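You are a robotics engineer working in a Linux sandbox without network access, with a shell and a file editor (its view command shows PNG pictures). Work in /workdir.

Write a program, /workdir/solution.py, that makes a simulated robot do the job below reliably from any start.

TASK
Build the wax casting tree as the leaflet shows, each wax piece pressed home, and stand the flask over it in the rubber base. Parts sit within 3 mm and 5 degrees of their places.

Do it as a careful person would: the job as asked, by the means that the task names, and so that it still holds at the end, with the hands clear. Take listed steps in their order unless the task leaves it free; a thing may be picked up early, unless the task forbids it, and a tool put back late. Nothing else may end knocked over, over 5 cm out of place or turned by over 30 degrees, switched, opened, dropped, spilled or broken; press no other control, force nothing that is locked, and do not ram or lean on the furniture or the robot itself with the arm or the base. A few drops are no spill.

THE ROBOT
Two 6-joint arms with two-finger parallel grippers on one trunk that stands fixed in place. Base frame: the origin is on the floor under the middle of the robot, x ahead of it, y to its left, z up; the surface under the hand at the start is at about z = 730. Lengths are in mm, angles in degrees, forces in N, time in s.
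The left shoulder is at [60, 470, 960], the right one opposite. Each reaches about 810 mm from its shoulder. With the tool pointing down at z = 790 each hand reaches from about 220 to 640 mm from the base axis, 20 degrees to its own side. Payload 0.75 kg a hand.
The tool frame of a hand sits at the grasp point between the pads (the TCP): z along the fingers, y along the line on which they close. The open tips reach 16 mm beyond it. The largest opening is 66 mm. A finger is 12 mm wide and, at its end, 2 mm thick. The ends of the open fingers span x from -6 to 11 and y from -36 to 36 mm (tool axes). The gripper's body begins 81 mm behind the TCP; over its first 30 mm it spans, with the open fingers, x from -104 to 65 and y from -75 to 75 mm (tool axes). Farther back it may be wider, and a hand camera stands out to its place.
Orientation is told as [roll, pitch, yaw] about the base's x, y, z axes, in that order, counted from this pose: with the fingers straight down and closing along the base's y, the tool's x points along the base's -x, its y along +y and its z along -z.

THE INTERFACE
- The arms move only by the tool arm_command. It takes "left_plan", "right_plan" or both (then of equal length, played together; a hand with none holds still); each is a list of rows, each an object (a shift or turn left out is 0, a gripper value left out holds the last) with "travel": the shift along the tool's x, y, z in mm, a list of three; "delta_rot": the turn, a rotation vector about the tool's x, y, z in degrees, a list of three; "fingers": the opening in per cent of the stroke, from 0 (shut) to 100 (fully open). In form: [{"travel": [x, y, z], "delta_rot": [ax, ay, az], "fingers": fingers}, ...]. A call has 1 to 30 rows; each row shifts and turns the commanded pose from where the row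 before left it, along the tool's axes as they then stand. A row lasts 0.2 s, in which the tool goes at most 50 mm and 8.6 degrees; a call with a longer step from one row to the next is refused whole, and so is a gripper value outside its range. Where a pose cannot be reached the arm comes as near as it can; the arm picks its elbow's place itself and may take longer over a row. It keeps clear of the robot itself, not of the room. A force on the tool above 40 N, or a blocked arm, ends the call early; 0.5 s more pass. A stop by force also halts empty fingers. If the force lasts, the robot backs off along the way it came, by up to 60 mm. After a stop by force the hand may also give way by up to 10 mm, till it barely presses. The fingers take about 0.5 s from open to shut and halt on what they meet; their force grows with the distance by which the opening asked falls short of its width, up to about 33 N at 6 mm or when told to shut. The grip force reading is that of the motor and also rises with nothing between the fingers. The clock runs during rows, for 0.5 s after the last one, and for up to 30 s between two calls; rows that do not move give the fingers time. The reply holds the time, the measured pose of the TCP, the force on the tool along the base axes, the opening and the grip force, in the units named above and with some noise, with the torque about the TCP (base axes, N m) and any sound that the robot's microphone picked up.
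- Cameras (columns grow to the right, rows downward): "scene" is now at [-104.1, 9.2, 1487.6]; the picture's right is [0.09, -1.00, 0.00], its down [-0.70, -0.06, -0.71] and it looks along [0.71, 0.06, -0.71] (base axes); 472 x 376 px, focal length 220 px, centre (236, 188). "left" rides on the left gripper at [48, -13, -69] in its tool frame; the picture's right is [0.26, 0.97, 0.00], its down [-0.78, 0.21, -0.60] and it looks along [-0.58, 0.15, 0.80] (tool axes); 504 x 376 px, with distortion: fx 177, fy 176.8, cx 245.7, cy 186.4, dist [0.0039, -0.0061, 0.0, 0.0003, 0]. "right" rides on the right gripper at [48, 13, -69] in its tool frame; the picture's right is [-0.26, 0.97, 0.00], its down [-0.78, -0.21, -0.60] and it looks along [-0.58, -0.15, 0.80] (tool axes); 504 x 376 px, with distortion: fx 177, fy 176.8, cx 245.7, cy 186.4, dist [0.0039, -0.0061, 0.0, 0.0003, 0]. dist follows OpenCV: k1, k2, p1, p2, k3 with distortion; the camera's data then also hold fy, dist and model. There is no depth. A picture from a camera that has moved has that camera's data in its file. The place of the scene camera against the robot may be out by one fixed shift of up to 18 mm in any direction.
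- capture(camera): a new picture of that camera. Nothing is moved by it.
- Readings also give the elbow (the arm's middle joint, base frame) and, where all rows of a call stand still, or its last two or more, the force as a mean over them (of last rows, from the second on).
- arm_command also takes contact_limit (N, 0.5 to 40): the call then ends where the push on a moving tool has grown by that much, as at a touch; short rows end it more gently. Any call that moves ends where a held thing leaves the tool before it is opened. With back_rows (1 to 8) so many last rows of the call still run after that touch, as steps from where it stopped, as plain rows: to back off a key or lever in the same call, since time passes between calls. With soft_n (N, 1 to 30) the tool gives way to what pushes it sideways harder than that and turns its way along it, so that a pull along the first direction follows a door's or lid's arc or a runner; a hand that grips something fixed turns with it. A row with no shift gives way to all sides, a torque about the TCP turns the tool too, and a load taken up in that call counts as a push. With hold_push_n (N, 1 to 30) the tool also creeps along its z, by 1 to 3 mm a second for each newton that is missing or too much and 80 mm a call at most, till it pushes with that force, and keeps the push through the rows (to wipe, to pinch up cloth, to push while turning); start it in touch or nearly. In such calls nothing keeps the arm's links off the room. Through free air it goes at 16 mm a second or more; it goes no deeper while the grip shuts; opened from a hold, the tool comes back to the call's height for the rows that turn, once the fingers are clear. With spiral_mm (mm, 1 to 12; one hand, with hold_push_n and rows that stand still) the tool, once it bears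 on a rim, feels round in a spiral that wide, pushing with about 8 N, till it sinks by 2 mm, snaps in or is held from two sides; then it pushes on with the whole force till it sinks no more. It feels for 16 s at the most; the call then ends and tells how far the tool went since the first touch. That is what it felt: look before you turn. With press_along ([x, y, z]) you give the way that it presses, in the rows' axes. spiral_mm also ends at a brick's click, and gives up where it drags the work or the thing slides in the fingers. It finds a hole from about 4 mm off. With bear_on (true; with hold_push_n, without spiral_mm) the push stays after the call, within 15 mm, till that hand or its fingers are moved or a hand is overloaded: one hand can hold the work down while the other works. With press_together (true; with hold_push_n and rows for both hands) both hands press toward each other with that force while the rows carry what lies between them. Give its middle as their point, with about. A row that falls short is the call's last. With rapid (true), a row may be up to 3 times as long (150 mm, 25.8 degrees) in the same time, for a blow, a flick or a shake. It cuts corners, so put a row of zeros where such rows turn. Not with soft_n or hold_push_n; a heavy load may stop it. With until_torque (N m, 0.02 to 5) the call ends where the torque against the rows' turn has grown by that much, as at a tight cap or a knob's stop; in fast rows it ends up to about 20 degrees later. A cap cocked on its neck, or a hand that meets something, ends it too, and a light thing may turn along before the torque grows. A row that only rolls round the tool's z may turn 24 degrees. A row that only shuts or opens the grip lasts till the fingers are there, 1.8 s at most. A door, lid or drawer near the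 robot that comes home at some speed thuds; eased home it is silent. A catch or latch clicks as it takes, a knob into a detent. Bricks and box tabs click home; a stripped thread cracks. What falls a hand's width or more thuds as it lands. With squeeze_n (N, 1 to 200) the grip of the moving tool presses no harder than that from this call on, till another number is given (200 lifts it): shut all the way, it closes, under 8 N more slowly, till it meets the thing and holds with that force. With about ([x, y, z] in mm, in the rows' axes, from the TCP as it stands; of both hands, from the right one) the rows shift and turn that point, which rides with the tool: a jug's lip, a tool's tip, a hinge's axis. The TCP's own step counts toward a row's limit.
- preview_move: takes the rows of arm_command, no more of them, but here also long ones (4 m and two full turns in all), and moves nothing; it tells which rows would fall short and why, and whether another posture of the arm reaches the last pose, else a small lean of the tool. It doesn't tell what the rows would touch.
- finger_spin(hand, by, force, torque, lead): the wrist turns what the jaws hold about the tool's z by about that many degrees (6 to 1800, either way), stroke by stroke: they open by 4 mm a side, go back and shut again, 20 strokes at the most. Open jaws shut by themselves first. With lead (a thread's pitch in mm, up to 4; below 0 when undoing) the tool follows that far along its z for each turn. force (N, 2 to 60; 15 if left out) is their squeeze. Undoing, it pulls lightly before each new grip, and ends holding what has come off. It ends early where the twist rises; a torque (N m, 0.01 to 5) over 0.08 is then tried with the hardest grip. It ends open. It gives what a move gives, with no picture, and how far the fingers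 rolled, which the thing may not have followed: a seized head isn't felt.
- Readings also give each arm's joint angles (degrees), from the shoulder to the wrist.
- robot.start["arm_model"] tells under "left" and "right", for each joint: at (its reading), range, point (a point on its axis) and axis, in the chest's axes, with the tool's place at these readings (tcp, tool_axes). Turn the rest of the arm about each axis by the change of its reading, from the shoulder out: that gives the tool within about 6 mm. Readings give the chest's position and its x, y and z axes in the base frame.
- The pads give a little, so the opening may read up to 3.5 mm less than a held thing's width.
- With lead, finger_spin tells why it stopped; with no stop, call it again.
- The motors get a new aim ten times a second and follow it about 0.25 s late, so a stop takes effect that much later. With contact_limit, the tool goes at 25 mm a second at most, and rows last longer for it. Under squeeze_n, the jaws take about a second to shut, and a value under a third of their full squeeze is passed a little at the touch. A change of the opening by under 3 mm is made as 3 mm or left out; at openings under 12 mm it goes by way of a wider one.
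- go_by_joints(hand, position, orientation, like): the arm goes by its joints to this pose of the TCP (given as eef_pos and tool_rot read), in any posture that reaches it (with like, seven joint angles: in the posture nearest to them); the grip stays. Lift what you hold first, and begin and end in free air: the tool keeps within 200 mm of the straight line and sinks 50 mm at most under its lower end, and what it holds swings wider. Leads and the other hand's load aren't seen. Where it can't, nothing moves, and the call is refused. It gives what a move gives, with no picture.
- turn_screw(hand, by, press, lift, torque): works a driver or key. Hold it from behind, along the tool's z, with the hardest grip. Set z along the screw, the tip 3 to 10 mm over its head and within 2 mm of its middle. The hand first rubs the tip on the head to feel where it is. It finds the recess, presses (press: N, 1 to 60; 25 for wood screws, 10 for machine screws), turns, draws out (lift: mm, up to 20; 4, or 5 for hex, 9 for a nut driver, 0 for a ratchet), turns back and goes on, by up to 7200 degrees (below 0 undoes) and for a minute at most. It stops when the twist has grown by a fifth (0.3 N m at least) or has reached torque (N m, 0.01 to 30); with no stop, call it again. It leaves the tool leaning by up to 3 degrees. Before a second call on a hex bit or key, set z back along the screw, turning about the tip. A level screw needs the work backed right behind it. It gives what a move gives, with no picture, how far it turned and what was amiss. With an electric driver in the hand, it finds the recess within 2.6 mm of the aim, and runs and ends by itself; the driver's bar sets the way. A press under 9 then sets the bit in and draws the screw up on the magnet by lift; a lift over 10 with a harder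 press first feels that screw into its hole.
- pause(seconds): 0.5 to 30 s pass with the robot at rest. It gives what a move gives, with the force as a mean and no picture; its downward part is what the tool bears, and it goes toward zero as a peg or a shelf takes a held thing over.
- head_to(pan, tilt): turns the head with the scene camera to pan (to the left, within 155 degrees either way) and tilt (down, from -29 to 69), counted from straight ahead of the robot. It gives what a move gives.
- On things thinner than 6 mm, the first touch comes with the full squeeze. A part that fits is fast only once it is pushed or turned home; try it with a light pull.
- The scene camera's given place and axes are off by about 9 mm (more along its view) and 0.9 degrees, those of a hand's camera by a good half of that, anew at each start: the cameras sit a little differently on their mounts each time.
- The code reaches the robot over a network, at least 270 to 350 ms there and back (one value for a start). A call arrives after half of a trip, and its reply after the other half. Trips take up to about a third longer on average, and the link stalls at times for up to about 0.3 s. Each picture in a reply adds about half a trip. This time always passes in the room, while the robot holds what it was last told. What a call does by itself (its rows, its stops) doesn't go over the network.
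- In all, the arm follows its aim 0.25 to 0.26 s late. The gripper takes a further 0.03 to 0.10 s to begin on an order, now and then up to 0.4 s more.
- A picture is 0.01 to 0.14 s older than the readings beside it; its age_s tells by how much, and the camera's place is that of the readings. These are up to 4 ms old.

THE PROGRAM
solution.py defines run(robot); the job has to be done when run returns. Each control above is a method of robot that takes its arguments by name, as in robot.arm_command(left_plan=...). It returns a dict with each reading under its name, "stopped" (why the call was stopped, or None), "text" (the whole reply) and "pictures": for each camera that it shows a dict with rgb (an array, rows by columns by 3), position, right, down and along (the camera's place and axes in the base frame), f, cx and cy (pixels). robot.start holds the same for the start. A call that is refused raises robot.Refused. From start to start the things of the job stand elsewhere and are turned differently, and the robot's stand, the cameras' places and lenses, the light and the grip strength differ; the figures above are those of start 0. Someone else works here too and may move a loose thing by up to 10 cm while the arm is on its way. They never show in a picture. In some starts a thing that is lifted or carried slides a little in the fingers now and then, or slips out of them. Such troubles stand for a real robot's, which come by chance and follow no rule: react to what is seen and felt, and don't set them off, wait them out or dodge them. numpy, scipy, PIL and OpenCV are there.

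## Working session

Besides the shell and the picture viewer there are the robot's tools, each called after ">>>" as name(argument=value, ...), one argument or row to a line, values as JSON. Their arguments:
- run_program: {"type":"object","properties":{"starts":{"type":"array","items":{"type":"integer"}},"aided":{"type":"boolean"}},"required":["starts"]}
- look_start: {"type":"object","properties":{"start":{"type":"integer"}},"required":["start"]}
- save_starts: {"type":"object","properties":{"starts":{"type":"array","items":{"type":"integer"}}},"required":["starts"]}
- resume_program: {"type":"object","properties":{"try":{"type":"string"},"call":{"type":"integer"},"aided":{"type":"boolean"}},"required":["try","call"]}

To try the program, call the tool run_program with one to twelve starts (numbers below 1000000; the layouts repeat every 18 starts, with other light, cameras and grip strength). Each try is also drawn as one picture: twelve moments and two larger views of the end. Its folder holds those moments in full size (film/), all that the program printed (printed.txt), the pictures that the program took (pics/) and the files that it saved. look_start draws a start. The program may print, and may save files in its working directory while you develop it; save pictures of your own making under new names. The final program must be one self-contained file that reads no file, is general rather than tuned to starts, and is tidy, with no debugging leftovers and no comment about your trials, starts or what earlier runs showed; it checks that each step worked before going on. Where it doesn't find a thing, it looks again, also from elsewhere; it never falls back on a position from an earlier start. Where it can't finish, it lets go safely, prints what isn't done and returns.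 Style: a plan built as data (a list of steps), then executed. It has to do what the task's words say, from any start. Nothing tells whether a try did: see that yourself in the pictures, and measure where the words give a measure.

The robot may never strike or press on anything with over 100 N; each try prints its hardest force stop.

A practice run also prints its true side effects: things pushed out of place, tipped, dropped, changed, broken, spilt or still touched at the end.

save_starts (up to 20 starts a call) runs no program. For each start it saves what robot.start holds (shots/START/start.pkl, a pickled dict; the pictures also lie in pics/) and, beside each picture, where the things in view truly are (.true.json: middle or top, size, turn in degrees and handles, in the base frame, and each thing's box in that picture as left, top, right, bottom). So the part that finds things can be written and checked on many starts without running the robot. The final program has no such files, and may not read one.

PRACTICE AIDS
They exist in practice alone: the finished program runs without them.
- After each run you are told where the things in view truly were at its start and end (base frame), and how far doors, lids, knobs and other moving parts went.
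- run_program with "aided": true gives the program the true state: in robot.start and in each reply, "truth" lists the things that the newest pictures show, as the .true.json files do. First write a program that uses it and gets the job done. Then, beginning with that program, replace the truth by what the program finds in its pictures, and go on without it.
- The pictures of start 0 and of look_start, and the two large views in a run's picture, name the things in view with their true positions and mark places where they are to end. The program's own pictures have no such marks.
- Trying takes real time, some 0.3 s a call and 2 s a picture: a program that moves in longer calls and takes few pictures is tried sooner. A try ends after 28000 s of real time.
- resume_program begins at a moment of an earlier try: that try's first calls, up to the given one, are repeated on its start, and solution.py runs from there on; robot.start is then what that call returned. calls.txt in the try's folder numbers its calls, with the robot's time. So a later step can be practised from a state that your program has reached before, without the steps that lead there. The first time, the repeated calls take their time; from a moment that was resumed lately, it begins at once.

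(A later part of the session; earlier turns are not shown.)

```bash
cd /workdir; cat xk.py xt.py dev.py env.py show.py tools.py fake.py t40.py; ls runs
```

```text
# shared experiment helpers (development only)
import os, pickle, types
def log(*a):
    with open('trace.txt','a') as f: print('[%d %.0fs]'%(ncall(),DEV.get('t',0)),*a,file=f)
def ncall(): return len(DEV['log'])-1+DEV.get('base',0)
def rel(a,T):
    x=untwist(inverse(T)@a.world());x[3:]/=DEG;return x.round(1)
def _named():
    g=globals();d={'class:'+k:v for k,v in g.items() if isinstance(v,(type,types.FunctionType)) and v.__module__==World.__module__}
    d.update({'shape:'+k:v for k,v in SHAPES.items()});d.update({'f%d'%i:v for i,v in enumerate(FINGERS+FINGER_COVERS+[HOUSING,LINK])});d['PARKED']=PARKED;return d
def stash(W):
    ids={id(v):k for k,v in _named().items()};ids[id(W.robot)]='robot'
    class P(pickle.Pickler):
        def persistent_id(s,o): return ids.get(id(o))
    with open('st_%d.pkl'%ncall(),'wb') as f: P(f).dump((W,DEV['plan'],DEV['step']))
    log('STASH')
def unstash(robot,path):
    d={**_named(),'robot':robot}
    class U(pickle.Unpickler):
        def persistent_load(s,k): return d[k]
    return U(open(path,'rb')).load()
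def hook(name,f,owner=None):
    if owner: o=getattr(owner,name);setattr(owner,name,lambda *a,**k:f(o,*a,**k))
    else: o=globals()[name];globals()[name]=lambda *a,**k:f(o,*a,**k)
# tracing (development only)
RESUME=None
START=int(os.getcwd().split('start')[-1].split('_')[0]) if 'start' in os.getcwd() else -1
FLASK_ONLY=(26,32)
def _plan(o,W):
    p=o(W)
    if START in FLASK_ONLY: p=p[:2]+p[-2:]
    DEV['plan']=p;DEV['W']=W
    return [(w,(lambda W,*a,i=i,f=f:_step(i,f,W,*a)),a) for i,(w,f,a) in enumerate(p)]
def _step(i,f,W,*a):
    DEV['step']=i;log('=== step',i,DEV['plan'][i][0],'cpu %.0f'%_tm.process_time())
    if 0<i<4 or i>7: stash(W)
    return f(W,*a)
hook('make_plan',_plan)
def _pick(o,W,m):
    g=m.grip;log('PICK',m.arm.name,m.body.name,'at',carry(inverse(W.board.world()),m.body.position).round(1),'tilt %.0f askew %d'%(angle_between(-g.hold[:3,2],EZ),g.askew),'to',m.seat.T[:3,3],'relay' if m.seat.parent is W.board else '','cpu %.0f'%_tm.process_time())
    DEV['m']=m;o(W,m);log(' held: gap %.1f slip'%m.arm.gap,_slip(m.arm),'F',m.arm.force.round(0))
def _slip(arm):
    b=arm.held;x=untwist(inverse(inverse(b.grip.hold)@b.grip.frame)@b.T@b.grip.frame);x[3:]/=DEG;return x.round(1)
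hook('pick',_pick)
def _shut(o,arm,body,grip):
    x=untwist(inverse(body.world()@grip.take)@arm.tool.world());x[3:]/=DEG
    try: o(arm,body,grip)
    finally: log(' shut: off',x.round(1),'gap %.1f'%arm.gap,'F',arm.force.round(0))
hook('shut_on',_shut)
def _at(arm):
    m=DEV['m'];return rel(m.body,m.seat.world()@spin(m.turn))
def _study(o,W,arm,eyes,*a):
    DEV['note']='study';n=len(DEV['fits'])
    try: o(W,arm,eyes,*a)
    finally:
        b=DEV['m'].body;log('  study',[(f['call']+DEV.get('base',0),int(f['ok']),round(f['sur'])) for f in DEV['fits'][n:]],'sup %.2f/%d'%(b.support,b.samples),'at',_at(arm),'sd',b.doubt(DEV['m'].seat.parent)[:3].round(2),'slip',_slip(arm) if arm.held else '')
hook('study',_study)
def _obs(o,W,arm,seat):
    ok=o(W,arm,seat);log('  observer',ok,carry(inverse(seat.world()),W.other(arm).camera.position).round(0),'own',carry(inverse(seat.world()),arm.camera.position).round(0));return ok
hook('post_observer',_obs)
def _tr(arm):
    if arm.held: DEV.setdefault('tr',[]).append('(%.1f %.1f|%.1f|%.0f)'%(*_at(arm)[:3],arm.force[2]))
def _flush(): t=' '.join(DEV.get('tr',[]));DEV['tr']=[];return t
def _nudge(o,arm,*a): o(arm,*a);_tr(arm)
hook('nudge',_nudge,Arm)
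def _press(o,arm,p,f,adv,sway=0): o(arm,p,f,adv,sway);DEV.setdefault('tr',[]).append('%d%s:'%(f,'~' if sway else ''));_tr(arm)
hook('press',_press,Arm)
def _lower(o,W,arm,seat,*a):
    _tr(arm);r=None
    try: r=o(W,arm,seat,*a);return r
    finally: log('  lower',r,_flush())
hook('lower',_lower)
def _push(o,W,arm,seat,*a):
    r=None
    try: r=o(W,arm,seat,*a);return r
    finally: log('  push',r,_flush(),W.sounds)
hook('push_home',_push)
def _release(o,W,m):
    try: o(W,m)
    finally: log(' released',m.body.name,'at',rel(m.body,m.seat.world()),'sup %.2f/%d'%(m.body.support,m.body.samples),'base',rel(W.base,W.board.world()))
    stash(W)
hook('release',_release)
def _inspect(o,W,b,place):
    DEV['note']='inspect';r=o(W,b,place);log(' inspect',b.name,np.round(place),r,rel(b,W.board.world()),'world',b.middle.round(1),'sup %.2f/%d'%(b.support,b.samples));return r
hook('inspect',_inspect)
def _confirm(o,W,arm,b):
    DEV['note']='confirm';T=b.world()
    try: o(W,arm,b)
    finally: log('  confirm',b.name,'sup %.2f/%d'%(b.support,b.samples),'moved',rel(b,T),'sur %.0f'%DEV['fits'][-1]['sur'])
hook('confirm',_confirm)
def _init(o,s,*a): o(s,*a);log('  TROUBLE',a[0] if a else '')
Trouble.__init__=lambda s,*a:_init(Exception.__init__,s,*a)
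_job=run
def run(robot):
    if not RESUME: return _job(robot)
    DEV['base']=int(RESUME.split('_')[-1][:-4]);W,DEV['plan'],first=unstash(robot,RESUME);DEV['W']=W
    for i,(w,f,a) in list(enumerate(DEV['plan']))[first:]:
        _step(i,f,W,*a)

# ---- development wrapper (never part of the final program)
import pickle as _pk, traceback as _tb, time as _tm
np.set_printoptions(suppress=True,precision=2,linewidth=160)
DEV={'log':[],'fits':[],'note':''}
class _Tap:
    def __init__(s,r): s._r=r;s.start=r.start;s.Refused=r.Refused;DEV['log'].append(('start',{},r.start))
    def __getattr__(s,n):
        def f(**k):
            o=getattr(s._r,n)(**k);DEV['log'].append((n,k,o));DEV['t']=o.get('time_s',DEV.get('t',0))
            if o.get('truth'): DEV['truth']=o['truth']
            if n=='arm_command':
                ex=[l for l in o['text'].split('\n') if l and not l.startswith(('left_','right_','time','chest','head','right joints allow','left joints allow','stops so'))]
                if ex or o['stopped']: print('  ! call',len(DEV['log'])-1,o['stopped'],ex)
            return o
        return f
_fit=View.fit
def _fit2(s,wanted,scene,rng,needed=()):
    t=_tm.process_time();ok=_fit(s,wanted,scene,rng,needed);t=_tm.process_time()-t
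    pts=[]
    for o in s.outlines(wanted,scene):
        P,m,_=s.linearize(o,inverse(s.camera.world())@o.body.world());e,w=s.edges(P,m,o.contrast,1.5);pts.append((o.body.name,P.astype(np.float32),(w*(np.abs(e)<1)).astype(np.float16)))
    call=max([i for i,l in enumerate(DEV['log']) if any(p['rgb'] is s.rgb for p in l[2].get('pictures',{}).values())],default=-1)
    DEV['fits'].append(dict(call=call,rgb=s.rgb,ok=ok,pts=pts,note=DEV['note'],t=t,sur=getattr(s,'surprise',0),cam=s.camera.world(),sup=[(b.name,round(float(b.support),2),int(b.samples)) for b in wanted if b.samples],poses=[(b.name,b.world()) for b in scene]))
    return ok
View.fit=_fit2
_run=run
def run(robot):
    try: _run(_Tap(robot))
    except Exception: print(_tb.format_exc()[-1500:])
    _pk.dump({k:DEV[k] for k in ('log','fits')},open('dev.pkl','wb'))
import glob,pickle,sys,time
exec(''.join(open(f).read() for f in sorted(glob.glob('/workdir/src/*.py'))))
from tools import up,save,grid,plot,rot,rd
np.set_printoptions(suppress=True,precision=2,linewidth=160)
def dev(run): return pickle.load(open((glob.glob(f'/workdir/runs/{run}/dev.pkl') or glob.glob(f'/workdir/runs/{run}*/dev.pkl'))[0],'rb'))
def toolpose(r,h): return pose(Rotation.from_euler('xyz',r[h+'_tool_rot'],degrees=True).as_matrix()@TOOL_DOWN,r[h+'_eef_pos'])
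def series(D,h):
    S=D['log'][0][2];K=Kinematics(S['arm_model'][h],np.array(S['chest position']));C=toolpose(S,h);out=[]
    for i,(n,k,r) in enumerate(D['log']):
        if n!='arm_command' or h+'_plan' not in k: continue
        for row in k[h+'_plan']: C=C@twist(np.r_[row['travel'],np.radians(row['delta_rot'])])
        raw=np.array(r[h+'_joint angles'])[JOINTS];q=K.polish(raw,toolpose(r,h));c=K.polish(K.solve(C)[0],C)
        T,P,A=K.chain(q);tau=np.cross(A,T[:3,3]-P)@r[h+'_force']/1000+A@r[h+'_torque']
        if r['stopped']: C=toolpose(r,h)
        out.append(dict(i=i,t=r['time_s'],raw=raw,q=q,c=c,tau=tau,F=np.array(r[h+'_force']),p=T[:3,3]))
    return {k:np.array([o[k] for o in out]) for k in out[0]}
def series2(D,h):
    S=D['log'][0][2];K=Kinematics(S['arm_model'][h],np.array(S['chest position']));C=toolpose(S,h);out=[]
    for i,(n,k,r) in enumerate(D['log']):
        if h+'_eef_pos' not in r: continue
        for row in k.get(h+'_plan',[]): C=C@twist(np.r_[np.round(row.get('travel',[0]*3),1),np.radians(row.get('delta_rot',[0]*3))])
        raw=np.array(r[h+'_joint angles'])[JOINTS];q=K.polish(raw,toolpose(r,h));c=K.polish(K.solve(C)[0],C)
        T,P,A=K.chain(q);F=np.array(r.get(h+'_mean force',r[h+'_force']));M=np.array(r[h+'_torque']);Jv=np.cross(A,P[4]-P)/1000
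        if r.get('stopped'): C=toolpose(r,h)
        out.append(dict(i=i,t=r['time_s'],raw=raw,q=q,c=c,tau=Jv@F+A@M,F=F,M=M,p=T[:3,3],Jv=Jv,A=A))
    return {k:np.array([o[k] for o in out]) for k in out[0]}
_x=open('/workdir/xk_old.py').read();exec(_x[_x.index('def _named'):_x.index('def spiral')])
class Rb: pass
SURV={1:2444,3:2019,4:2149,10:1827,17:2026}
def survey(s): return unstash(Rb(),'survey_%d'%SURV[s])
from env import *
def overlay(f,k=1,box=None,names=None,flip=True,gamma=.8):
    im=(255*(f['rgb']/255)**gamma).astype(np.uint8);im=cv2.resize(im,None,fx=k,fy=k,interpolation=cv2.INTER_CUBIC)
    for n,P,w in f['pts']:
        if names is not None and n not in names: continue
        for p,x in zip(P,w): cv2.circle(im,tuple(np.round(((p+.5)*k-.5)*8).astype(int).tolist()),4 if k<2 else 6,(0,255,255) if x>.4 else (255,0,255),-1,cv2.LINE_AA,3)
    if box is not None:
        im=np.pad(im,((600,600),(600,600),(0,0)));b=(np.array(box)*k+600).astype(int);im=im[b[1]:b[3],b[0]:b[2]]
    im=rot(im) if flip and f['rgb'].shape[1]>480 else np.ascontiguousarray(im)
    cv2.putText(im,'%s %s %s'%(f['call'],f['note'],'' if f['ok'] else 'FAIL'),(4,14),0,.45,(255,255,255))
    return im
def around(f,name,k=3,r=60,**kw):
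    P=[p for n,p,w in f['pts'] if n==name];c=max(P,key=len).mean(0) if P else np.array([246,215])
    return overlay(f,k,np.r_[c-r,c+r].round(),**kw)
def summary(f): return '%s %s ok=%d t=%.2f sur=%.0f '%(f['call'],f['note'],f['ok'],f['t'],f['sur'])+' '.join('%s:%.2f/%d'%s for s in f['sup'])
import pickle, json, numpy as np, cv2
from PIL import Image
def load(s): return pickle.load(open(f'/workdir/shots/{s}/start.pkl','rb'))
def truth(s):
    return json.load(open(f'/workdir/shots/{s}/pics/000_scene.true.json'))['things']
def up(im,k,box=None):
    if box: im=im[box[1]:box[3],box[0]:box[2]]
    return cv2.resize(im,None,fx=k,fy=k,interpolation=cv2.INTER_CUBIC)
def save(name,im): Image.fromarray(im).save('/workdir/v/'+name+'.png')
def rot(im): return np.ascontiguousarray(im[::-1,::-1])
def rd(p): return np.array(Image.open(p).convert('RGB'))
def grid(ims,n):
    h=max(i.shape[0] for i in ims); w=max(i.shape[1] for i in ims)
    ims=[np.pad(i,((0,h-i.shape[0]),(0,w-i.shape[1]),(0,0))) for i in ims]
    while len(ims)%n: ims.append(np.zeros_like(ims[0]))
    return np.vstack([np.hstack(ims[i:i+n]) for i in range(0,len(ims),n)])
def plot(series,w=500,h=260,title='',line=True):
    im=np.full((h,w,3),255,np.uint8)
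    X=np.concatenate([s[0] for s in series]);Y=np.concatenate([s[1] for s in series])
    x0,x1,y0,y1=X.min(),X.max()+1e-9,Y.min(),Y.max()+1e-9
    f=lambda x,y:(int(45+(x-x0)/(x1-x0)*(w-55)),int(h-20-(y-y0)/(y1-y0)*(h-40)))
    for y in np.linspace(y0,y1,5):
        cv2.line(im,f(x0,y),f(x1,y),(225,225,225));cv2.putText(im,'%.2f'%y,(0,f(x0,y)[1]),0,.38,(0,0,0))
    for x in np.linspace(x0,x1,5): cv2.putText(im,'%.1f'%x,(f(x,y0)[0]-15,h-5),0,.38,(0,0,0))
    for s,c in zip(series,[(220,0,0),(0,0,220),(0,150,0),(200,0,200),(0,160,160),(160,120,0)]*5):
        P=[f(x,y) for x,y in zip(*s)]
        for p in P: cv2.circle(im,p,2,c,-1)
        if line:
            for a,b in zip(P,P[1:]): cv2.line(im,a,b,c)
    cv2.putText(im,title,(50,12),0,.45,(0,0,0))
    return im
# offline stand-in for the robot: kinematics + friction bands only, no pictures
from env import *
from tools import load
class Fake:
    class Refused(Exception): pass
    def __init__(s,n):
        s.start=S=load(n);s.K={h:Kinematics(S['arm_model'][h],np.array(S['chest position'])) for h in('left','right')}
        s.C={h:toolpose(S,h) for h in s.K};s.q={h:s.K[h].polish(np.array(S[h+'_joint angles'])[JOINTS],s.C[h]) for h in s.K};s.c={h:s.q[h].copy() for h in s.K}
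        s.gap={h:66. for h in s.K};s.t=0;s.calls=s.pics=0;s.W=None;s.width=lambda h:0;s.after=lambda h:None
        s.mount={h:inverse(s.C[h])@picture_pose(S['pictures'][h]) for h in s.K};s.worst=(99,)
    def reply(s):
        r={'stopped':None,'text':'','time_s':s.t}
        for h,K in s.K.items():
            T,P,A=K.chain(s.q[h]);r[h+'_eef_pos']=T[:3,3];r[h+'_tool_rot']=Rotation.from_matrix(T[:3,:3]@TOOL_DOWN.T).as_euler('xyz',degrees=True)
            a=np.zeros(7);a[JOINTS]=s.q[h];r[h+'_joint angles']=a;r[h+'_finger_gap']=s.gap[h];r[h+'_grasp_force']=0
            w=np.linalg.solve(np.c_[np.cross(A,P[4]-P)/1000,A],-FRICTION_SHOWN*STIFFNESS*(s.c[h]-s.q[h]));r[h+'_force']=w[:3];r[h+'_torque']=w[3:]
        return r
    def arm_command(s,left_plan=None,right_plan=None,**k):
        h='left' if left_plan else 'right';rows=left_plan or right_plan;assert len(rows)<=30;K=s.K[h]
        for row in rows:
            tv,dr=np.array(row.get('travel',[0]*3)),np.array(row.get('delta_rot',[0]*3));assert np.linalg.norm(tv)<=50 and np.linalg.norm(dr)<=8.6
            s.C[h]=s.C[h]@twist(np.r_[tv,dr*DEG]);s.c[h]=K.polish(s.c[h],s.C[h],4);s.q[h]=np.clip(s.q[h],s.c[h]-BAND[1],s.c[h]-BAND[0])
            if 'fingers' in row: s.gap[h]=max(row['fingers']*.66,s.width(h) if row['fingers']<5 else 0)
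        dt=len(rows)*.2+.9;s.t+=dt;s.calls+=1;s.q[h]=s.c[h]+(s.q[h]-s.c[h])*np.exp(-1.5/CREEP)
        r=s.reply();r['heard']=s.after(h);return r
    def pause(s,seconds): s.t+=seconds;return s.reply()
    def head_to(s,**k): return s.reply()
    def capture(s,camera):
        s.pics+=1;s.t+=1;p=dict(s.start['pictures'][camera])
        if camera!='scene':
            T=s.K[camera].forward(s.q[camera])@s.mount[camera];p.update(position=T[:3,3],right=T[:3,0],down=T[:3,1],along=T[:3,2])
        return {'pictures':{camera:p}}
from fake import *
import fake,env
LAY={0:((470,70),(-103,-5,-173),(96,-51,56),(18,-157)),1:((420,-80),(-130,-103,120,28),(-51,-270,89),(42,-158)),3:((420,-80),(-70,-114,-6),(-80,-340,102,54),(74,-167)),4:((520,-180),(46,-295,86),(50,-144,179),(-174,9)),5:((470,70),(-80,-260,90,38),(-172,-56,86),(11,-299)),6:((570,20),(31,-131,17),(-128,48,78),(39,-280)),7:((570,-30),(-174,-216,-170),(-162,15,-52),(-3,-260)),8:((470,-30),(-156,-174,-125),(-173,-10,145),(9,-221)),9:((470,-80),(-161,-273,-53),(-156,-28,178),(-5,-239)),10:((470,20),(-202,-150,38,38),(-109,14,130),(30,-285)),11:((520,-130),(-46,-290,52),(61,-235,-1),(-158,19)),12:((470,-30),(-137,29,-168),(-19,-321,-56),(-6,-177)),13:((420,20),(-120,-277,146,28),(40,-308,161),(31,-133)),14:((420,-30),(-121,-203,-68),(-116,-11,33),(69,-280)),15:((470,-130),(-29,-240,153),(107,-80,137),(-133,-20)),16:((470,-80),(102,37,-169),(-136,-284,-116),(-11,-285)),17:((470,20),(-127,-351,-129,38),(-85,-199,-81),(13,-303))}
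G=env.__dict__
def fit(s,wanted,scene,rng,needed=()):
    for b in wanted: b.support,b.samples=.8,100
    return True
View.fit=fit
def trial(n,verbose=True):
    r=Fake(n);W=World(r);b,red,green,fl=LAY[n];W.board.T=shift(*b,739)
    for body,p in((W.red,red),(W.green,green),(W.flask,(*fl,0))):
        T=spin(p[2])@spin(p[3] if len(p)>3 else 0,unit(np.array([1,1.,0])) if body is W.red else EX);body.T=shift(p[0],p[1],-carry(T,body.shape.corners)[:,2].min()-(9 if p[0]<-190 or p[1]<-335 else 0))@T
    W.things=[W.board,W.base]+[x for v in W.stock.values() for x in v];W.fixtures+=[W.body(k,W.board,np.eye(4)) for k in('table','leaflet')]
    cur={};log=[]
    def wrap_(name,f):
        o=G[name];G[name]=lambda *a,**k:f(o,*a,**k);return o
    def shut(o,arm,body,grip): r.width=lambda h:grip.width;return o(arm,body,grip)
    def ins(o,world,m):
        cur['m']=m;g=m.grip;q=m.arm.exact(m.seat.world()@spin(m.turn)@g.hold)
        log.append('%s%s t%d%s s%.0f b%.0f%s'%(m.arm.name[0].upper(),m.body.name,angle_between(-g.hold[:3,2],EZ)+.5,' k%d'%g.askew if g.askew else '',q[1],q[4],' RELAY' if m.seat.parent is W.board else ''));return o(world,m)
    def obs(o,world,arm,seat):
        ok=o(world,arm,seat);log[-1]+=' o%.0f'%np.linalg.norm(world.other(arm).camera.position-seat.world()[:3,3]) if ok else ' NOOBS';return ok
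    old={k:wrap_(k,f) for k,f in(('shut_on',shut),('insert',ins),('post_observer',obs))}
    def after(h):
        m=cur.get('m')
        if m and m.arm.held and m.arm.name==h:
            T=r.K[h].forward(r.q[h])@m.body.T;p=carry(inverse(m.seat.world()),T[:3,3])
            if p[2]<1 and np.hypot(*p[:2])<15: return 'snap'
    r.after=after;t0=time.time();clear_hands(W)
    try:
        for what,act,args in make_plan(W)[2:]:
            act(W,*args)
            if act is G['take_stance']: log.append('TURN %.0f'%heading(W.base.T))
    except Trouble as e:
        log.append('FAIL '+what+': '+str(e))
    G.update(old);print(n,'cpu %.0f sim %.0f calls %d pics %d'%(time.time()-t0,r.t,r.calls,r.pics),'; '.join(log),flush=True)
if __name__=='__main__':
    for n in sys.argv[1:]: trial(int(n))
002_start1
003_start0
004_start15
005_start15
005_start3
006_start14
007_start14
007_start32
007_start50
008_start12
008_start30
009_start12
010_start12
011_start12
012_start12
013_start12
014_start12
015_start12
016_start12
017_start12
018_start12
019_start12
020_start12
021_start1
021_start10
021_start13
021_start17
021_start3
021_start4
021_start5
021_start7
022_start1
022_start10
022_start17
022_start3
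022_start4
023_start12
024_start1
024_start11
024_start12
024_start26
024_start32
024_start7
```

```bash
cd /workdir; cat runs/024_start12/trace.txt | cut -c1-330
```

```text
[0 0s] === step 0 find the board cpu 1
[11 30s] === step 1 find the tiers and the flask cpu 7
[11 30s] STASH
[16 48s]  inspect flask [  -4. -180.   70.] True [  -4.9 -176.    -0.7    0.2    0.2 -165.2] world [ 460.2 -205.   807.9] sup 0.56/332
[22 68s]  inspect green [  -5. -328.   13.] True [ -18.1 -320.7   -0.4    0.3    0.2  -56.4] world [ 446.6 -349.3  766.6] sup 0.84/285
[27 90s]  inspect red [-130.   28.   13.] True [-137.9   30.3   -0.6   -1.7    6.4 -167.8] world [330.   -0.8 761.5] sup 0.66/314
[27 90s] === step 2 press the red tier into the base cpu 17
[27 90s] STASH
[27 90s] PICK left red at [-137.9   30.3   -0.6] tilt 35 askew 0 to [ 0.  0. 13.]  cpu 17
[31 108s]   confirm red sup 0.61/330 moved [-0.2  0.6  0.9  1.5 -0.   0.3] sur 31
[33 112s]   confirm red sup 0.64/397 moved [-0.   0.1  0.2  0.8  0.1  0. ] sur 18
[35 117s]   confirm red sup 0.62/371 moved [-0.1  0.2  0.1  0.6  0.1 -0.1] sur 12
[37 123s]  shut: off [ 0.   0.3  0.5 -0.9  0.7  0.4] gap 12.5 F [-2.  8. -0.]
[39 126s]   study [(39, 1, 5)] sup 0.74/348 at [135.7 -30.3  13.2  -1.5   1.1  10.3] sd [0.34 0.47 0.3 ] slip [-0.5 -0.1  0.5 -0.5 -1.9 -1.8]
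[39 126s]  held: gap 12.5 slip [-0.5 -0.1  0.5 -0.5 -1.9 -1.8] F [ 2. -5. -0.]
[41 132s]   study [(41, 1, 10)] sup 0.70/339 at [ 2.3  1.3 29.  -0.4  0.2 -0. ] sd [0.28 0.2  0.23] slip [-0.4 -0.2  0.1 -0.1 -2.2 -1.6]
[42 140s]   observer True [  60. -148.  188.] own [-89.  35. 118.]
[44 140s]   study [(43, 1, 3), (44, 1, 3)] sup 0.73/346 at [ 2.5  1.2 29.4 -0.5 -0.2 -0.4] sd [0.17 0.15 0.15] slip [-0.6 -0.2  0.2 -0.2 -1.8 -2. ]
[47 146s]   study [(46, 1, 2), (47, 1, 2)] sup 0.68/339 at [ 0.9 -0.3 14.4 -0.3 -0.1 -0.1] sd [0.16 0.14 0.15] slip [-0.7 -0.2  0.4 -0.  -1.8 -2.1]
[51 154s]   lower True (0.9 -0.3|14.4|4) (0.1 -1.8|9.3|2) (-0.5 -0.8|10.1|2) (0.4 -0.3|10.2|2) (-0.2 1.0|8.2|3)
[54 162s]   push True 4~: (-1.2 0.2|1.5|7) 8: (-1.4 0.2|0.2|14) 12: (-1.1 0.0|-0.3|14) ['snap']
[58 168s]   confirm red sup 0.68/374 moved [ 0.2 -0.1  0.3  0.3  0.3 -2.8] sur 15
[58 168s]  released red at [ 0.2 -0.1  0.2  0.3  0.3 -1. ] sup 0.68/374 base [-0.3  0.   0.  -0.   0.1 -1.4]
[58 168s] STASH
[58 168s] === step 3 bring the cups within reach cpu 31
[58 168s] STASH
[58 168s] === step 4 press the rings into the red cups cpu 31
[66 199s]  inspect green [ -85. -275.   13.] True [ -89.2 -245.6    1.9   43.7   40.7  -87.6] world [ 375.6 -296.   759.2] sup 0.79/293
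[66 199s] PICK left ring at [-110.  290.    5.] tilt 42 askew 0 to [  0.  -27.   20.2]  cpu 38
[68 209s]   confirm ring sup 0.64/78 moved [-0.3  0.3  0.5  0.1 -0.1  0.1] sur 10
[70 214s]   confirm ring sup 0.42/107 moved [-0.2  0.1 -0.  -0.2  0.3  0.1] sur 10
[72 218s]   confirm ring sup 0.69/92 moved [-0.   0.  -0.3 -0.  -0.   0.3] sur 12
[74 224s]  shut: off [-0.  -0.4  0.3  0.3 -0.2 -0.2] gap 6.7 F [-7.  0.  1.]
[76 227s]   study [(76, 1, 8)] sup 0.79/64 at [-119.   308.3   -3.5   -6.1   -1.6    1.8] sd [1.1  0.95 1.46] slip [ 0.2  0.2 -0.7  0.6 -4.9 -0.4]
[76 227s]  held: gap 6.7 slip [ 0.2  0.2 -0.7  0.6 -4.9 -0.4] F [ 3. -1.  2.]
[78 235s]   study [(78, 1, 9)] sup 0.70/90 at [-1.4  3.8 24.9  0.2 -0.4 -0.6] sd [0.24 0.84 0.59] slip [-0.1 -0.2 -0.3  1.5 -5.6 -0.8]
[79 244s]   observer True [ -33. -142.  128.] own [ -9. 100. 101.]
[81 244s]   study [(80, 1, 10), (81, 1, 2)] sup 0.74/91 at [-0.7  4.4 25.8  0.1 -0.3  0.4] sd [0.16 0.34 0.17] slip [-0.5 -0.3 -0.2  1.4 -5.6  0. ]
[84 250s]   study [(83, 1, 4), (84, 1, 4)] sup 0.72/82 at [-0.7  1.5 11.9  0.7  0.2  0.6] sd [0.14 0.36 0.16] slip [-0.8 -0.3 -0.3  1.3 -5.3  0.6]
[87 259s]   lower True (-0.7 1.5|11.9|2) (-0.3 0.4|10.9|2) (0.4 -0.5|9.3|2) (0.4 -0.6|9.0|2)
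[93 272s]   push False 4~: (-0.4 -0.6|-0.1|8) 8: (0.6 -1.0|-0.2|11) 12: (0.8 -0.9|-0.3|14) 16: (1.1 -1.0|-0.5|18) 20: (1.2 -1.0|-0.7|21) 24: (1.8 -1.4|-1.3|26) []
[96 274s]   study [(95, 1, 16), (96, 1, 25)] sup 0.52/46 at [ 0.7 -2.3 -0.3 -0.8  0.3  0.3] sd [0.25 0.82 0.2 ] slip [-0.9 -0.3  0.   1.1 -6.6  0.3]
[99 280s]   study [(98, 1, 8), (99, 1, 9)] sup 0.54/95 at [-0.9  1.  14.4  5.6  1.5  0.4] sd [0.24 0.59 0.17] slip [ 0.  -0.5 -0.5  0.1 -0.5  0.6]
[102 286s]   study [(101, 1, 3), (102, 1, 6)] sup 0.69/88 at [-0.6  0.1 14.6  0.5  0.2  0.8] sd [0.15 0.43 0.16] slip [ 0.2 -0.6 -0.3  0.1 -0.   1.2]
[116 311s]   lower True (-0.6 0.1|14.6|-5) (0.7 -0.5|14.0|-4) (0.1 -0.0|12.1|-4) (0.1 -0.3|10.6|-2) (0.3 -0.8|9.6|-1) (0.3 -0.9|9.6|1) (0.4 -1.1|9.6|1) (-0.1 -0.1|9.6|-1) (0.3 0.2|9.7|-1) (0.6 -0.7|9.8|-0) (0.5 -0.8|9.5|1) (0.4 -0.6|9.6|-2) (0.3 -0.6|9.5|-0) (0.2 -0.5|9.6|-1) (0.1 -0.4|9.6|-0)
[125 337s]   push False 4~: (1.9 -1.8|9.0|10) 5~: (2.9 -4.6|8.5|11) 6~: (3.6 -9.9|6.9|10) 6~: (1.1 -16.3|3.2|10) 6~: (-2.3 -23.1|-4.2|7) 10: (-2.8 -24.3|-6.8|11) 14: (-2.8 -25.7|-12.9|11) 18: (-4.4 -22.7|-27.3|15) 22: (-4.0 -22.8|-28.2|27) []
[128 339s]   TROUBLE the ring is not where it was
[128 339s]   study [(127, 0, 3), (128, 0, 1), (127, 0, 3), (128, 0, 4), (127, 0, 3), (128, 0, 1)] sup 0.02/24 at [ -4.4 -23.  -27.2  -2.4  -3.   -3.5] sd [ 1.91 10.03  6.8 ] slip [ 0.2 -0.6 -0.3  0.1 -0.   1.2]
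[136 382s]  inspect ring [-120.  290.    7.] False [-110.4  258.5  -11.6  -19.9  111.   117. ] world [357.4 247.8 730.9] sup 0.00/0
[143 408s]  inspect ring [-108. -240.    7.] False [-107.  -241.1   18.7   39.5  170.    11.7] world [ 361.8 -268.   741.8] sup 0.00/0
[151 444s]  inspect ring [-20. 122.   7.] True [ -5.1 164.8  16.9 -16.7 -87.9 136.1] world [456.3 120.  765.9] sup 0.43/83
[151 444s] PICK left ring at [-109.6  240.     4.7] tilt 42 askew 0 to [  0.  -27.   20.2]  cpu 82
[154 458s]   confirm ring sup 0.72/76 moved [-0.1 -0.   0.1  0.1  0.   0.1] sur 9
[156 462s]   confirm ring sup 0.73/96 moved [ 0.1  0.   0.   0.  -0.   0.2] sur 11
[158 467s]   confirm ring sup 0.77/99 moved [-0.1 -0.  -0.1 -0.   0.   0.2] sur 9
[160 472s]  shut: off [-0.8 -0.  -0.3  0.3  0.1 -0.2] gap 6.7 F [-2. -0.  0.]
[162 476s]   study [(162, 1, 7)] sup 0.83/67 at [-120.1  255.5   -3.7   -5.2   -1.     3.4] sd [1.06 0.97 0.73] slip [-0.2  0.2 -1.5 -0.  -4.4 -0.6]
[162 476s]  held: gap 6.7 slip [-0.2  0.2 -1.5 -0.  -4.4 -0.6] F [ 5. -1.  0.]
[164 482s]   study [(164, 1, 8)] sup 0.66/91 at [-1.1  1.3 26.9 -1.4 -0.3 -0.6] sd [0.24 0.81 0.61] slip [-0.7 -0.3 -1.2  0.8 -6.6 -1.2]
[165 490s]   observer True [  20. -131.  139.] own [-10.  99. 102.]
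[167 490s]   study [(166, 1, 4), (167, 1, 4)] sup 0.77/77 at [-0.7  1.  26.6 -2.6 -1.1 -0.8] sd [0.17 0.33 0.16] slip [-1.  -0.6 -1.4  1.6 -7.7 -1.6]
[170 496s]   study [(169, 1, 2), (170, 1, 4)] sup 0.73/81 at [-1.1  0.8 12.  -0.3 -0.4  0.4] sd [0.14 0.33 0.16] slip [-1.  -0.8 -1.6  2.  -8.5 -1.3]
[175 507s]   lower True (-1.1 0.8|12.0|2) (-0.3 0.1|10.4|1) (0.3 -0.2|9.5|2) (0.4 -0.3|9.4|3) (0.5 -0.4|9.4|3) (0.9 -1.0|9.1|5)
[183 527s]   push False 4~: (2.3 -3.7|8.8|10) 5~: (2.4 -7.9|7.2|11) 5~: (1.3 -10.2|1.7|8) 9: (1.6 -10.8|1.6|14) 13: (2.0 -11.6|1.4|18) 17: (-0.1 -10.4|-7.9|17) 21: (-0.2 -10.7|-8.2|20) 25: (-0.6 -10.1|-12.3|19) []
[186 529s]   study [(185, 0, 7), (186, 0, 0), (185, 0, 12), (186, 0, 0), (185, 1, 12), (186, 0, 0)] sup 0.10/69 at [-1.2  2.4 -0.   1.3  0.2  0.5] sd [1.59 2.59 2.8 ] slip [-14.6  -1.    3.4   2.8  -5.9  -0.3]
[189 539s]   study [(188, 1, 3), (189, 0, 1)] sup 0.03/92 at [-2.7  4.  17.4  0.8  2.9  0.4] sd [1.07 2.98 2.18] slip [-15.3  -1.2   4.2   0.4  -6.9  -0.5]
[192 545s]   study [(191, 1, 6), (192, 0, 0)] sup 0.05/61 at [-3.6 -1.   9.7 -0.8  1.8 -0.9] sd [0.77 2.68 2.13] slip [-14.3  -1.2   4.4  -0.9  -8.4  -1.3]
[195 553s]   lower False (-3.6 -1.0|9.7|-6) (-0.7 0.5|10.9|-4) (1.5 -1.1|10.7|-3) (-2.6 0.9|4.2|-5)
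[198 555s]   study [(197, 1, 13), (198, 0, 5)] sup 0.28/87 at [-1.7 -1.4  8.6 -1.6  1.5  0.4] sd [0.64 2.16 2.01] slip [-14.2  -1.2   4.4  -1.2  -8.5  -1.5]
[201 561s]   study [(200, 1, 6), (201, 0, 1)] sup 0.18/84 at [-2.3 -2.  16.6 -2.9  1.4  0.7] sd [0.57 2.09 1.67] slip [-14.8  -1.2   4.7  -0.9  -9.6  -1.8]
[204 567s]   study [(203, 1, 5), (204, 0, 0)] sup 0.24/80 at [-0.5  0.4 13.9 -1.8  0.9  0.3] sd [0.53 1.83 1.56] slip [-15.2  -1.2   3.9  -1.5 -11.4  -2. ]
[206 574s]   lower True (-0.5 0.4|13.9|2) (0.1 -0.3|11.9|2) (-0.2 0.5|7.9|2)
[212 586s]   push False 4~: (-2.3 -1.0|-2.1|5) 8: (-4.1 -1.7|-4.0|7) 12: (-4.0 -3.1|-5.9|9) 16: (-4.1 -3.5|-7.3|16) 20: (-4.0 -3.8|-7.6|20) 24: (-4.1 -3.9|-7.7|20) []
[215 588s]   study [(214, 1, 4), (215, 0, 12)] sup 0.37/65 at [-4.4 -6.1 -7.3 -3.4  0.6 -0.7] sd [0.72 2.16 1.7 ] slip [-14.9  -1.2   2.3  -1.7 -13.3  -2.1]
[218 595s]   study [(217, 0, 8), (218, 0, 5), (217, 1, 7), (218, 0, 2)] sup 0.01/75 at [-4.9 -2.1 20.4 -0.5  0.7 -0.6] sd [0.99 2.2  1.97] slip [-17.2  -1.1   1.4  -1.6 -10.6  -2.1]
[221 603s]   TROUBLE the ring is not where it was
[221 603s]   study [(220, 0, 4), (221, 0, 2), (220, 0, 2), (221, 0, 3), (220, 0, 2), (221, 0, 2)] sup 0.01/48 at [ 0.4 -1.7 16.6 -0.3 -0.2  0.1] sd [ 1.98 10.15  7.01] slip [-17.2  -1.1   1.4  -1.6 -10.6  -2.1]
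[228 637s]  inspect ring [ -8. 108.   7.] True [-32.7 114.6   2.5 -48.2  57.9 -90.6] world [450.7  81.8 751.4] sup 0.70/133
[228 637s] PICK left ring at [-109.9  190.1    4.9] tilt 42 askew 0 to [  0.  -27.   20.2]  cpu 133
[230 646s]   confirm ring sup 0.72/84 moved [-0.1  0.   0.1  0.1  0.   0.1] sur 7
[232 650s]   confirm ring sup 0.41/110 moved [-0.  -0.   0.  -0.  -0.  -0.1] sur 9
[234 655s]   confirm ring sup 0.70/122 moved [ 0.  -0.   0.  -0.1  0.1  0. ] sur 5
[239 665s]  shut: off [ 0.6 -0.2 -0.   0.4  0.7 -0.5] gap 6.7 F [-3.  2. -1.]
[241 668s]   study [(241, 1, 6)] sup 0.79/74 at [-129.1  198.9   -4.2   -2.    -0.4    2.5] sd [0.87 1.17 0.58] slip [ 1.1  0.1 -0.6 -0.1 -2.2 -0.8]
[241 668s]  held: gap 6.7 slip [ 1.1  0.1 -0.6 -0.1 -2.2 -0.8] F [-3.  1.  0.]
[243 675s]   study [(243, 1, 8)] sup 0.71/85 at [ 0.   1.7 30.  -4.8 -1.1  0.7] sd [0.34 0.92 0.65] slip [-0.2 -0.2 -0.   1.3 -7.7 -0.2]
[243 675s]   observer False [ -34. -405.  271.] own [-10. 103. 100.]
[244 675s]   study [(244, 1, 3)] sup 0.76/74 at [ 0.3  1.5 30.1 -7.2 -1.5  1. ] sd [0.29 0.77 0.57] slip [ -1.3  -0.3  -0.3   1.6 -10.    0. ]
[246 684s]   study [(246, 1, 2)] sup 0.77/79 at [-0.7  1.8 12.4 -0.9  0.1  0.3] sd [0.27 0.69 0.48] slip [ -1.8  -0.4  -0.1   1.6 -11.3   0. ]
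[254 698s]   lower True (-0.7 1.8|12.4|1) (-0.2 0.3|11.5|1) (0.2 -0.8|11.4|3) (1.3 -0.9|11.4|4) (1.0 -0.5|11.3|2) (1.3 -0.6|11.2|3) (0.2 0.2|11.2|0) (0.3 -0.1|10.5|2) (0.4 0.4|7.5|2)
[262 717s]   push False 4~: (1.0 -0.6|3.1|9) 4~: (1.7 -2.7|2.7|10) 5~: (0.7 -7.9|0.8|6) 9: (-0.1 -10.3|-0.8|7) 13: (-0.7 -12.1|-3.5|5) 17: (-0.3 -7.7|-4.7|2) 21: (1.1 -3.3|-4.7|2) 25: (0.9 -3.0|-6.2|3) []
[264 719s]   study [(264, 0, 5), (264, 1, 8)] sup 0.55/66 at [ 3.2  0.5 10.6  2.6 -3.9 -1.7] sd [0.58 1.09 0.71] slip [ -8.1  -0.3   3.8   2.8 -10.3   0.9]
[266 726s]   study [(266, 1, 6)] sup 0.46/83 at [ 4.5 -2.2 32.3  0.9 -5.6 -1. ] sd [0.59 1.07 0.59] slip [ -9.1  -0.2   3.6   3.8 -11.6   1.9]
[266 726s]   TROUBLE the left arm cannot reach
[266 726s]   TROUBLE the left arm cannot reach
[266 726s]   TROUBLE the left arm cannot reach
[266 726s]   TROUBLE the left arm cannot reach
```

View /workdir/start0/pics/000_scene.png

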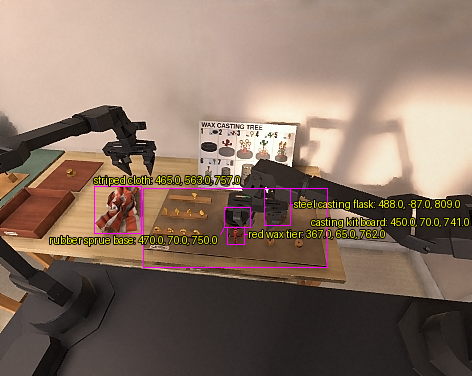

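```bash
cd /workdir; cat t44.py t45.py t47.py t48.py t49.py
```

```text
from show import *
def fits(run,calls):
    D=dev(run);return [[f for f in D['fits'] if f['call']==c][-1] for c in calls]
def held(f,name,k=7,r=30,names=None):
    T=max([T for n,T in f['poses'] if n==name],key=lambda T:T[2,3]);c=carry(inverse(f['cam']),carry(T,[0,0,18]));c=c[:2]/c[2]*177+[246,186]
    return overlay(f,k,np.r_[c-r,c+r].round(),names=names)
if __name__=='__main__':
    ims=[]
    for run,calls in(('024_start12',(78,83)),('024_start1',(129,128)),('024_start11',(136,135))):
        for f in fits(run,calls): ims+=[held(f,'ring',5,30,names=()),held(f,'ring',5,30)]
    save('a',grid(ims,4))
from show import *
from scipy.optimize import least_squares
import env
def collect(runs,name,maxd=190,heldonly=False):
    out=[]
    for run in runs:
        D=dev(run);seen=set()
        for f in D['fits'][::-1]:
            if f['call'] in seen or f['call']<1 or not f['ok'] or f['rgb'].shape[1]<480: continue
            seen.add(f['call']);pic=list(D['log'][f['call']][2]['pictures'].values())[0]
            for k,(n,T) in enumerate(f['poses']):
                if n!=name: continue
                d=np.linalg.norm(carry(T,SHAPES[name].middle)-f['cam'][:3,3])
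                if d<maxd: out.append(dict(run=run,f=f,pic=pic,k=k,T=T,d=d))
    return out
def scene_of(c,shape):
    B=Belief();sc=[]
    nf=0
    for k,(n,T) in enumerate(c['f']['poses']):
        if n=='finger': s=FINGER_COVERS[nf%2];nf+=1
        else: s={'housing':HOUSING,'link':LINK}.get(n) or SHAPES[n]
        sc.append(Body(B,n,shape if k==c['k'] else s,None,T))
    return B,sc
def residuals(c,shape,refit=True,sig=(.7,1.5)):
    B,sc=scene_of(c,shape);b=sc[c['k']];v=c.get('v') or View(c['pic'],None);c['v']=v;v.camera=Frame(B,None,c['f']['cam']);b.T=c.get('T2',c['T'])
    M=shift(*shape.middle)
    for it in range(3 if refit else 1):
        o=v.outlines([b],sc)
        if not o: return None
        o=o[0];P,m,S=v.linearize(o,inverse(v.camera.world())@b.world());e,w=v.edges(P,m,o.contrast,2.5);J=np.einsum('ni,nij->nj',m,S)
        if refit and it<2:
            A=adjoint(M)*spread(*sig);Jw=J@A;ww=w/(1+(e/1.)**2)**2/.6**2
            x=np.linalg.solve(Jw.T@(Jw*ww[:,None])+np.eye(6),Jw.T@(ww*e));b.T=b.T@twist(A@x)
    c['T2']=b.T
    pxmm=np.einsum('nj,nj->n',J[:,:3],o.normals);eye=unit(carry(inverse(b.T),v.camera.position)-shape.middle)
    return dict(p=o.points,n=o.normals,e=e/pxmm,epx=e,w=w,eye=eye,con=o.contrast)
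def report(C,shape,regions,**k):
    R=[r for r in (residuals(c,shape,**k) for c in C) if r is not None and (r['w']*(abs(r['epx'])<1)).mean()>.45]
    A={k:np.concatenate([r[k] for r in R]) for k in('p','n','e','w')};A['eye']=np.concatenate([np.tile(r['eye'],(len(r['e']),1)) for r in R]);ok=A['w']>.4
    print(len(R),'views');out=[]
    for nm,f in regions.items():
        m=ok&f(*A['p'].T,*A['n'].T,A['eye'].T)
        if m.sum()>3: out.append('%s %.2f±%.2f(%d)'%(nm,np.median(A['e'][m]),1.48*np.median(abs(A['e'][m]-np.median(A['e'][m]))),m.sum()))
    print('; '.join(out));return A
RUNS=['024_start12','024_start7','024_start11','024_start1']
def rr(y,z): return np.hypot(y,z-25)
RING={'tip-low':lambda x,y,z,a,b,c,e:(z<2)&(c<-.6)&(abs(e[2])<.35),'tip-high':lambda x,y,z,a,b,c,e:(z<2)&(c<-.5)&(e[2]>.35),'tipside':lambda x,y,z,a,b,c,e:(z<2)&(abs(c)<.3),'peg':lambda x,y,z,a,b,c,e:(z>2)&(z<8.5)&(abs(c)<.3),
'coneunder':lambda x,y,z,a,b,c,e:(abs(z-9)<.1)&(c<-.4),'conerim':lambda x,y,z,a,b,c,e:(z>8.9)&(z<10)&(c>-.3),'cone10':lambda x,y,z,a,b,c,e:(z>10)&(z<12),'cone12':lambda x,y,z,a,b,c,e:(z>12)&(z<13.9)}
for nm,lo,hi in(('bot',14,18),('low',18,23),('mid',23,28),('up',28,33),('top',33,37)):
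    RING['out-'+nm]=lambda x,y,z,a,b,c,e,lo=lo,hi=hi:(z>lo)&(z<hi)&(abs(a)<.5)&((b*y+c*(z-25))>0)&(abs(e[0])>.6)
    RING['in-'+nm]=lambda x,y,z,a,b,c,e,lo=lo,hi=hi:(z>lo)&(z<hi)&(abs(a)<.5)&((b*y+c*(z-25))<0)&(abs(e[0])>.6)
    RING['wid-'+nm]=lambda x,y,z,a,b,c,e,lo=lo,hi=hi:(z>lo)&(z<hi)&(abs(a)>.9)
if __name__=='__main__':
    C=collect(RUNS,'ring',170);C=[c for c in C if c['T'][2,3]>c['f']['poses'][0][1][2,3]+46 and c['f']['note']=='study']
    face=[c for c in C if abs(unit(carry(inverse(c['T']),c['f']['cam'][:3,3]))[0])>.5]
    print('face');report(face,SHAPES['ring'],RING)
    print('edge');report([c for c in C if not any(c is x for x in face)],SHAPES['ring'],RING)
from t45 import *
from scipy.spatial import cKDTree
def calibrate(C,make,th,names,rounds=4,sig=(.6,1.5),prior=1.0):
    th=np.array(th,float);th0=th.copy();n=len(th)
    for it in range(rounds):
        sh=make(*th);alt=[make(*(th+.12*e)) for e in np.eye(n)];H=np.eye(n+1)/prior**2;g=np.r_[th0-th,0]/prior**2;used=0;ss=[]
        for c in C:
            r=residuals(c,sh,sig=sig)
            if r is None or (r['w']*(abs(r['epx'])<1)).mean()<.45: continue
            used+=1;v=c['v'];T=inverse(v.camera.world())@c['T2'];o=Outline(None,r['p'],r['n'],r['con']);P,m,S=v.linearize(o,T);eye=inverse(T)[:3,3]
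            def dist(s):
                p,nn,_=s.outline(eye,.3/177);Q=v.pixels(carry(T,p));N=unit(v.pixels(carry(T,p+.05*nn))-Q)
                j=cKDTree(np.c_[Q,2*N]).query(np.c_[P,2*m])[1];return np.clip(((Q[j]-P)*m).sum(1),-.5,.5)
            d0=dist(sh);Js=np.c_[np.array([(dist(s)-d0)/.12 for s in alt]).T,np.ones(len(P))];Jp=np.einsum('ni,nij->nj',m,S)@(adjoint(shift(*sh.middle))*spread(*sig))
            e=r['epx'];w=r['w']/(1+(e/.8)**2)**2/.5**2;ss.append(np.average(e**2,weights=w))
            A=Jp.T@(Jp*w[:,None])+np.eye(6);Bm=Js.T@(Jp*w[:,None]);K=Bm@np.linalg.inv(A)
            H+=Js.T@(Js*w[:,None])-K@Bm.T;g+=Js.T@(w*e)-K@(Jp.T@(w*e))
        H[n,n]+=1/.03**2;x=np.linalg.solve(H,g);th+=x[:n];sd=np.sqrt(np.diag(np.linalg.inv(H)))
    print(used,'views rms %.3f swell %.2f'%(np.sqrt(np.mean(ss)),x[n]),' '.join('%s=%.2f(%.2f)'%z for z in zip(names.split(),th,sd)),flush=True);return th
def stem(z0,r0,rp,rc,rt): return [np.vstack([post(0,0,z0,z0+1.2,r0,rp,12),post(0,0,z0+1.2,PEG,rp,sides=12)]),post(0,0,PEG,14,rc,rt,sides=12)]
def ring(z0,r0,rp,rc,rt,cz,ri,ro,w,dw):
    return Shape((YELLOW,stem(z0,r0,rp,rc,rt)+loft([np.array([[s*sh*(w+dw*z),r*y,cz+r*z] for s in(-1,1) for r,sh in((ri,.7),((ri+ro)/2,1),(ro,.65))]) for y,z in circle(1,20)])))
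if __name__=='__main__':
    C=collect(RUNS,'ring',150);held=[c for c in C if c['T'][2,3]>c['f']['poses'][0][1][2,3]+46 and c['f']['note']=='study']
    rest=[c for c in C if not any(c is x for x in held) and abs(unit(carry(inverse(c['T']),c['f']['cam'][:3,3]))[0])>.5]
    print(len(held),len(rest));calibrate(held+rest[:50],ring,[0,1.5,2,3.6,1.7,25,9.3,11.05,2.85,.85],'z0 r0 rp rc rt cz ri ro w dw')
from t47 import *
# own-camera-only estimate of the pivot of a held ring, starting from the observer's estimate
C=collect(RUNS,'ring',150);held=[c for c in C if c['T'][2,3]>c['f']['poses'][0][1][2,3]+46 and c['f']['note']=='study']
calls={(c['run'],c['f']['call']) for c in held if abs(unit(carry(inverse(c['T']),c['f']['cam'][:3,3]))[0])>.55}
own=[c for c in held if (c['run'],c['f']['call']-1) in calls]
new=ring(0.08,1.8,1.96,3.54,1.95,24.87,9.28,10.9,3.07,.66)
for nm,sh in(('old',SHAPES['ring']),('new',new)):
    out=[]
    for c in own:
        B,sc=scene_of(c,sh);G=shift(z=31);b=Body(B,'ring',sh,None,c['T'],spread(1,1));b.reset(None,c['T'],spread((.3,2,2),(4,1,1)),G);sc[c['k']]=b
        v=View(c['pic'],Frame(B,None,c['f']['cam']));v.fit([b],sc,np.random.default_rng(0));s=np.sign(carry(inverse(c['T']),v.camera.position)[1])
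        x=untwist(inverse(c['T'])@b.T);out.append((s*x[1],x[2],s*x[3]/DEG,b.support))
    print(nm,np.array(out).T.round(1),sep='\n')
from t44 import *
D=dev('024_start12')
for c in (84,95,96,99):
    print(c,[(t['name'][-8:],t['centre'],t.get('yaw',t.get('turn')),{k:v for k,v in t.items() if k not in('name','centre','box')}) for t in D['log'][c][2]['truth'] if 'ring' in t['name'] and t['centre'][2]>770])
ims=[]
for f in fits('024_start12',(95,96)): ims+=[held(f,'ring',4,50,names=())]
for f in fits('024_start1',(213,214)): ims+=[held(f,'ring',4,50,names=())]
for f in fits('024_start26',(33,39)): ims+=[cv2.resize(overlay(f,1),(533,400))[:,66:466]]
save('a',grid(ims,3))
```

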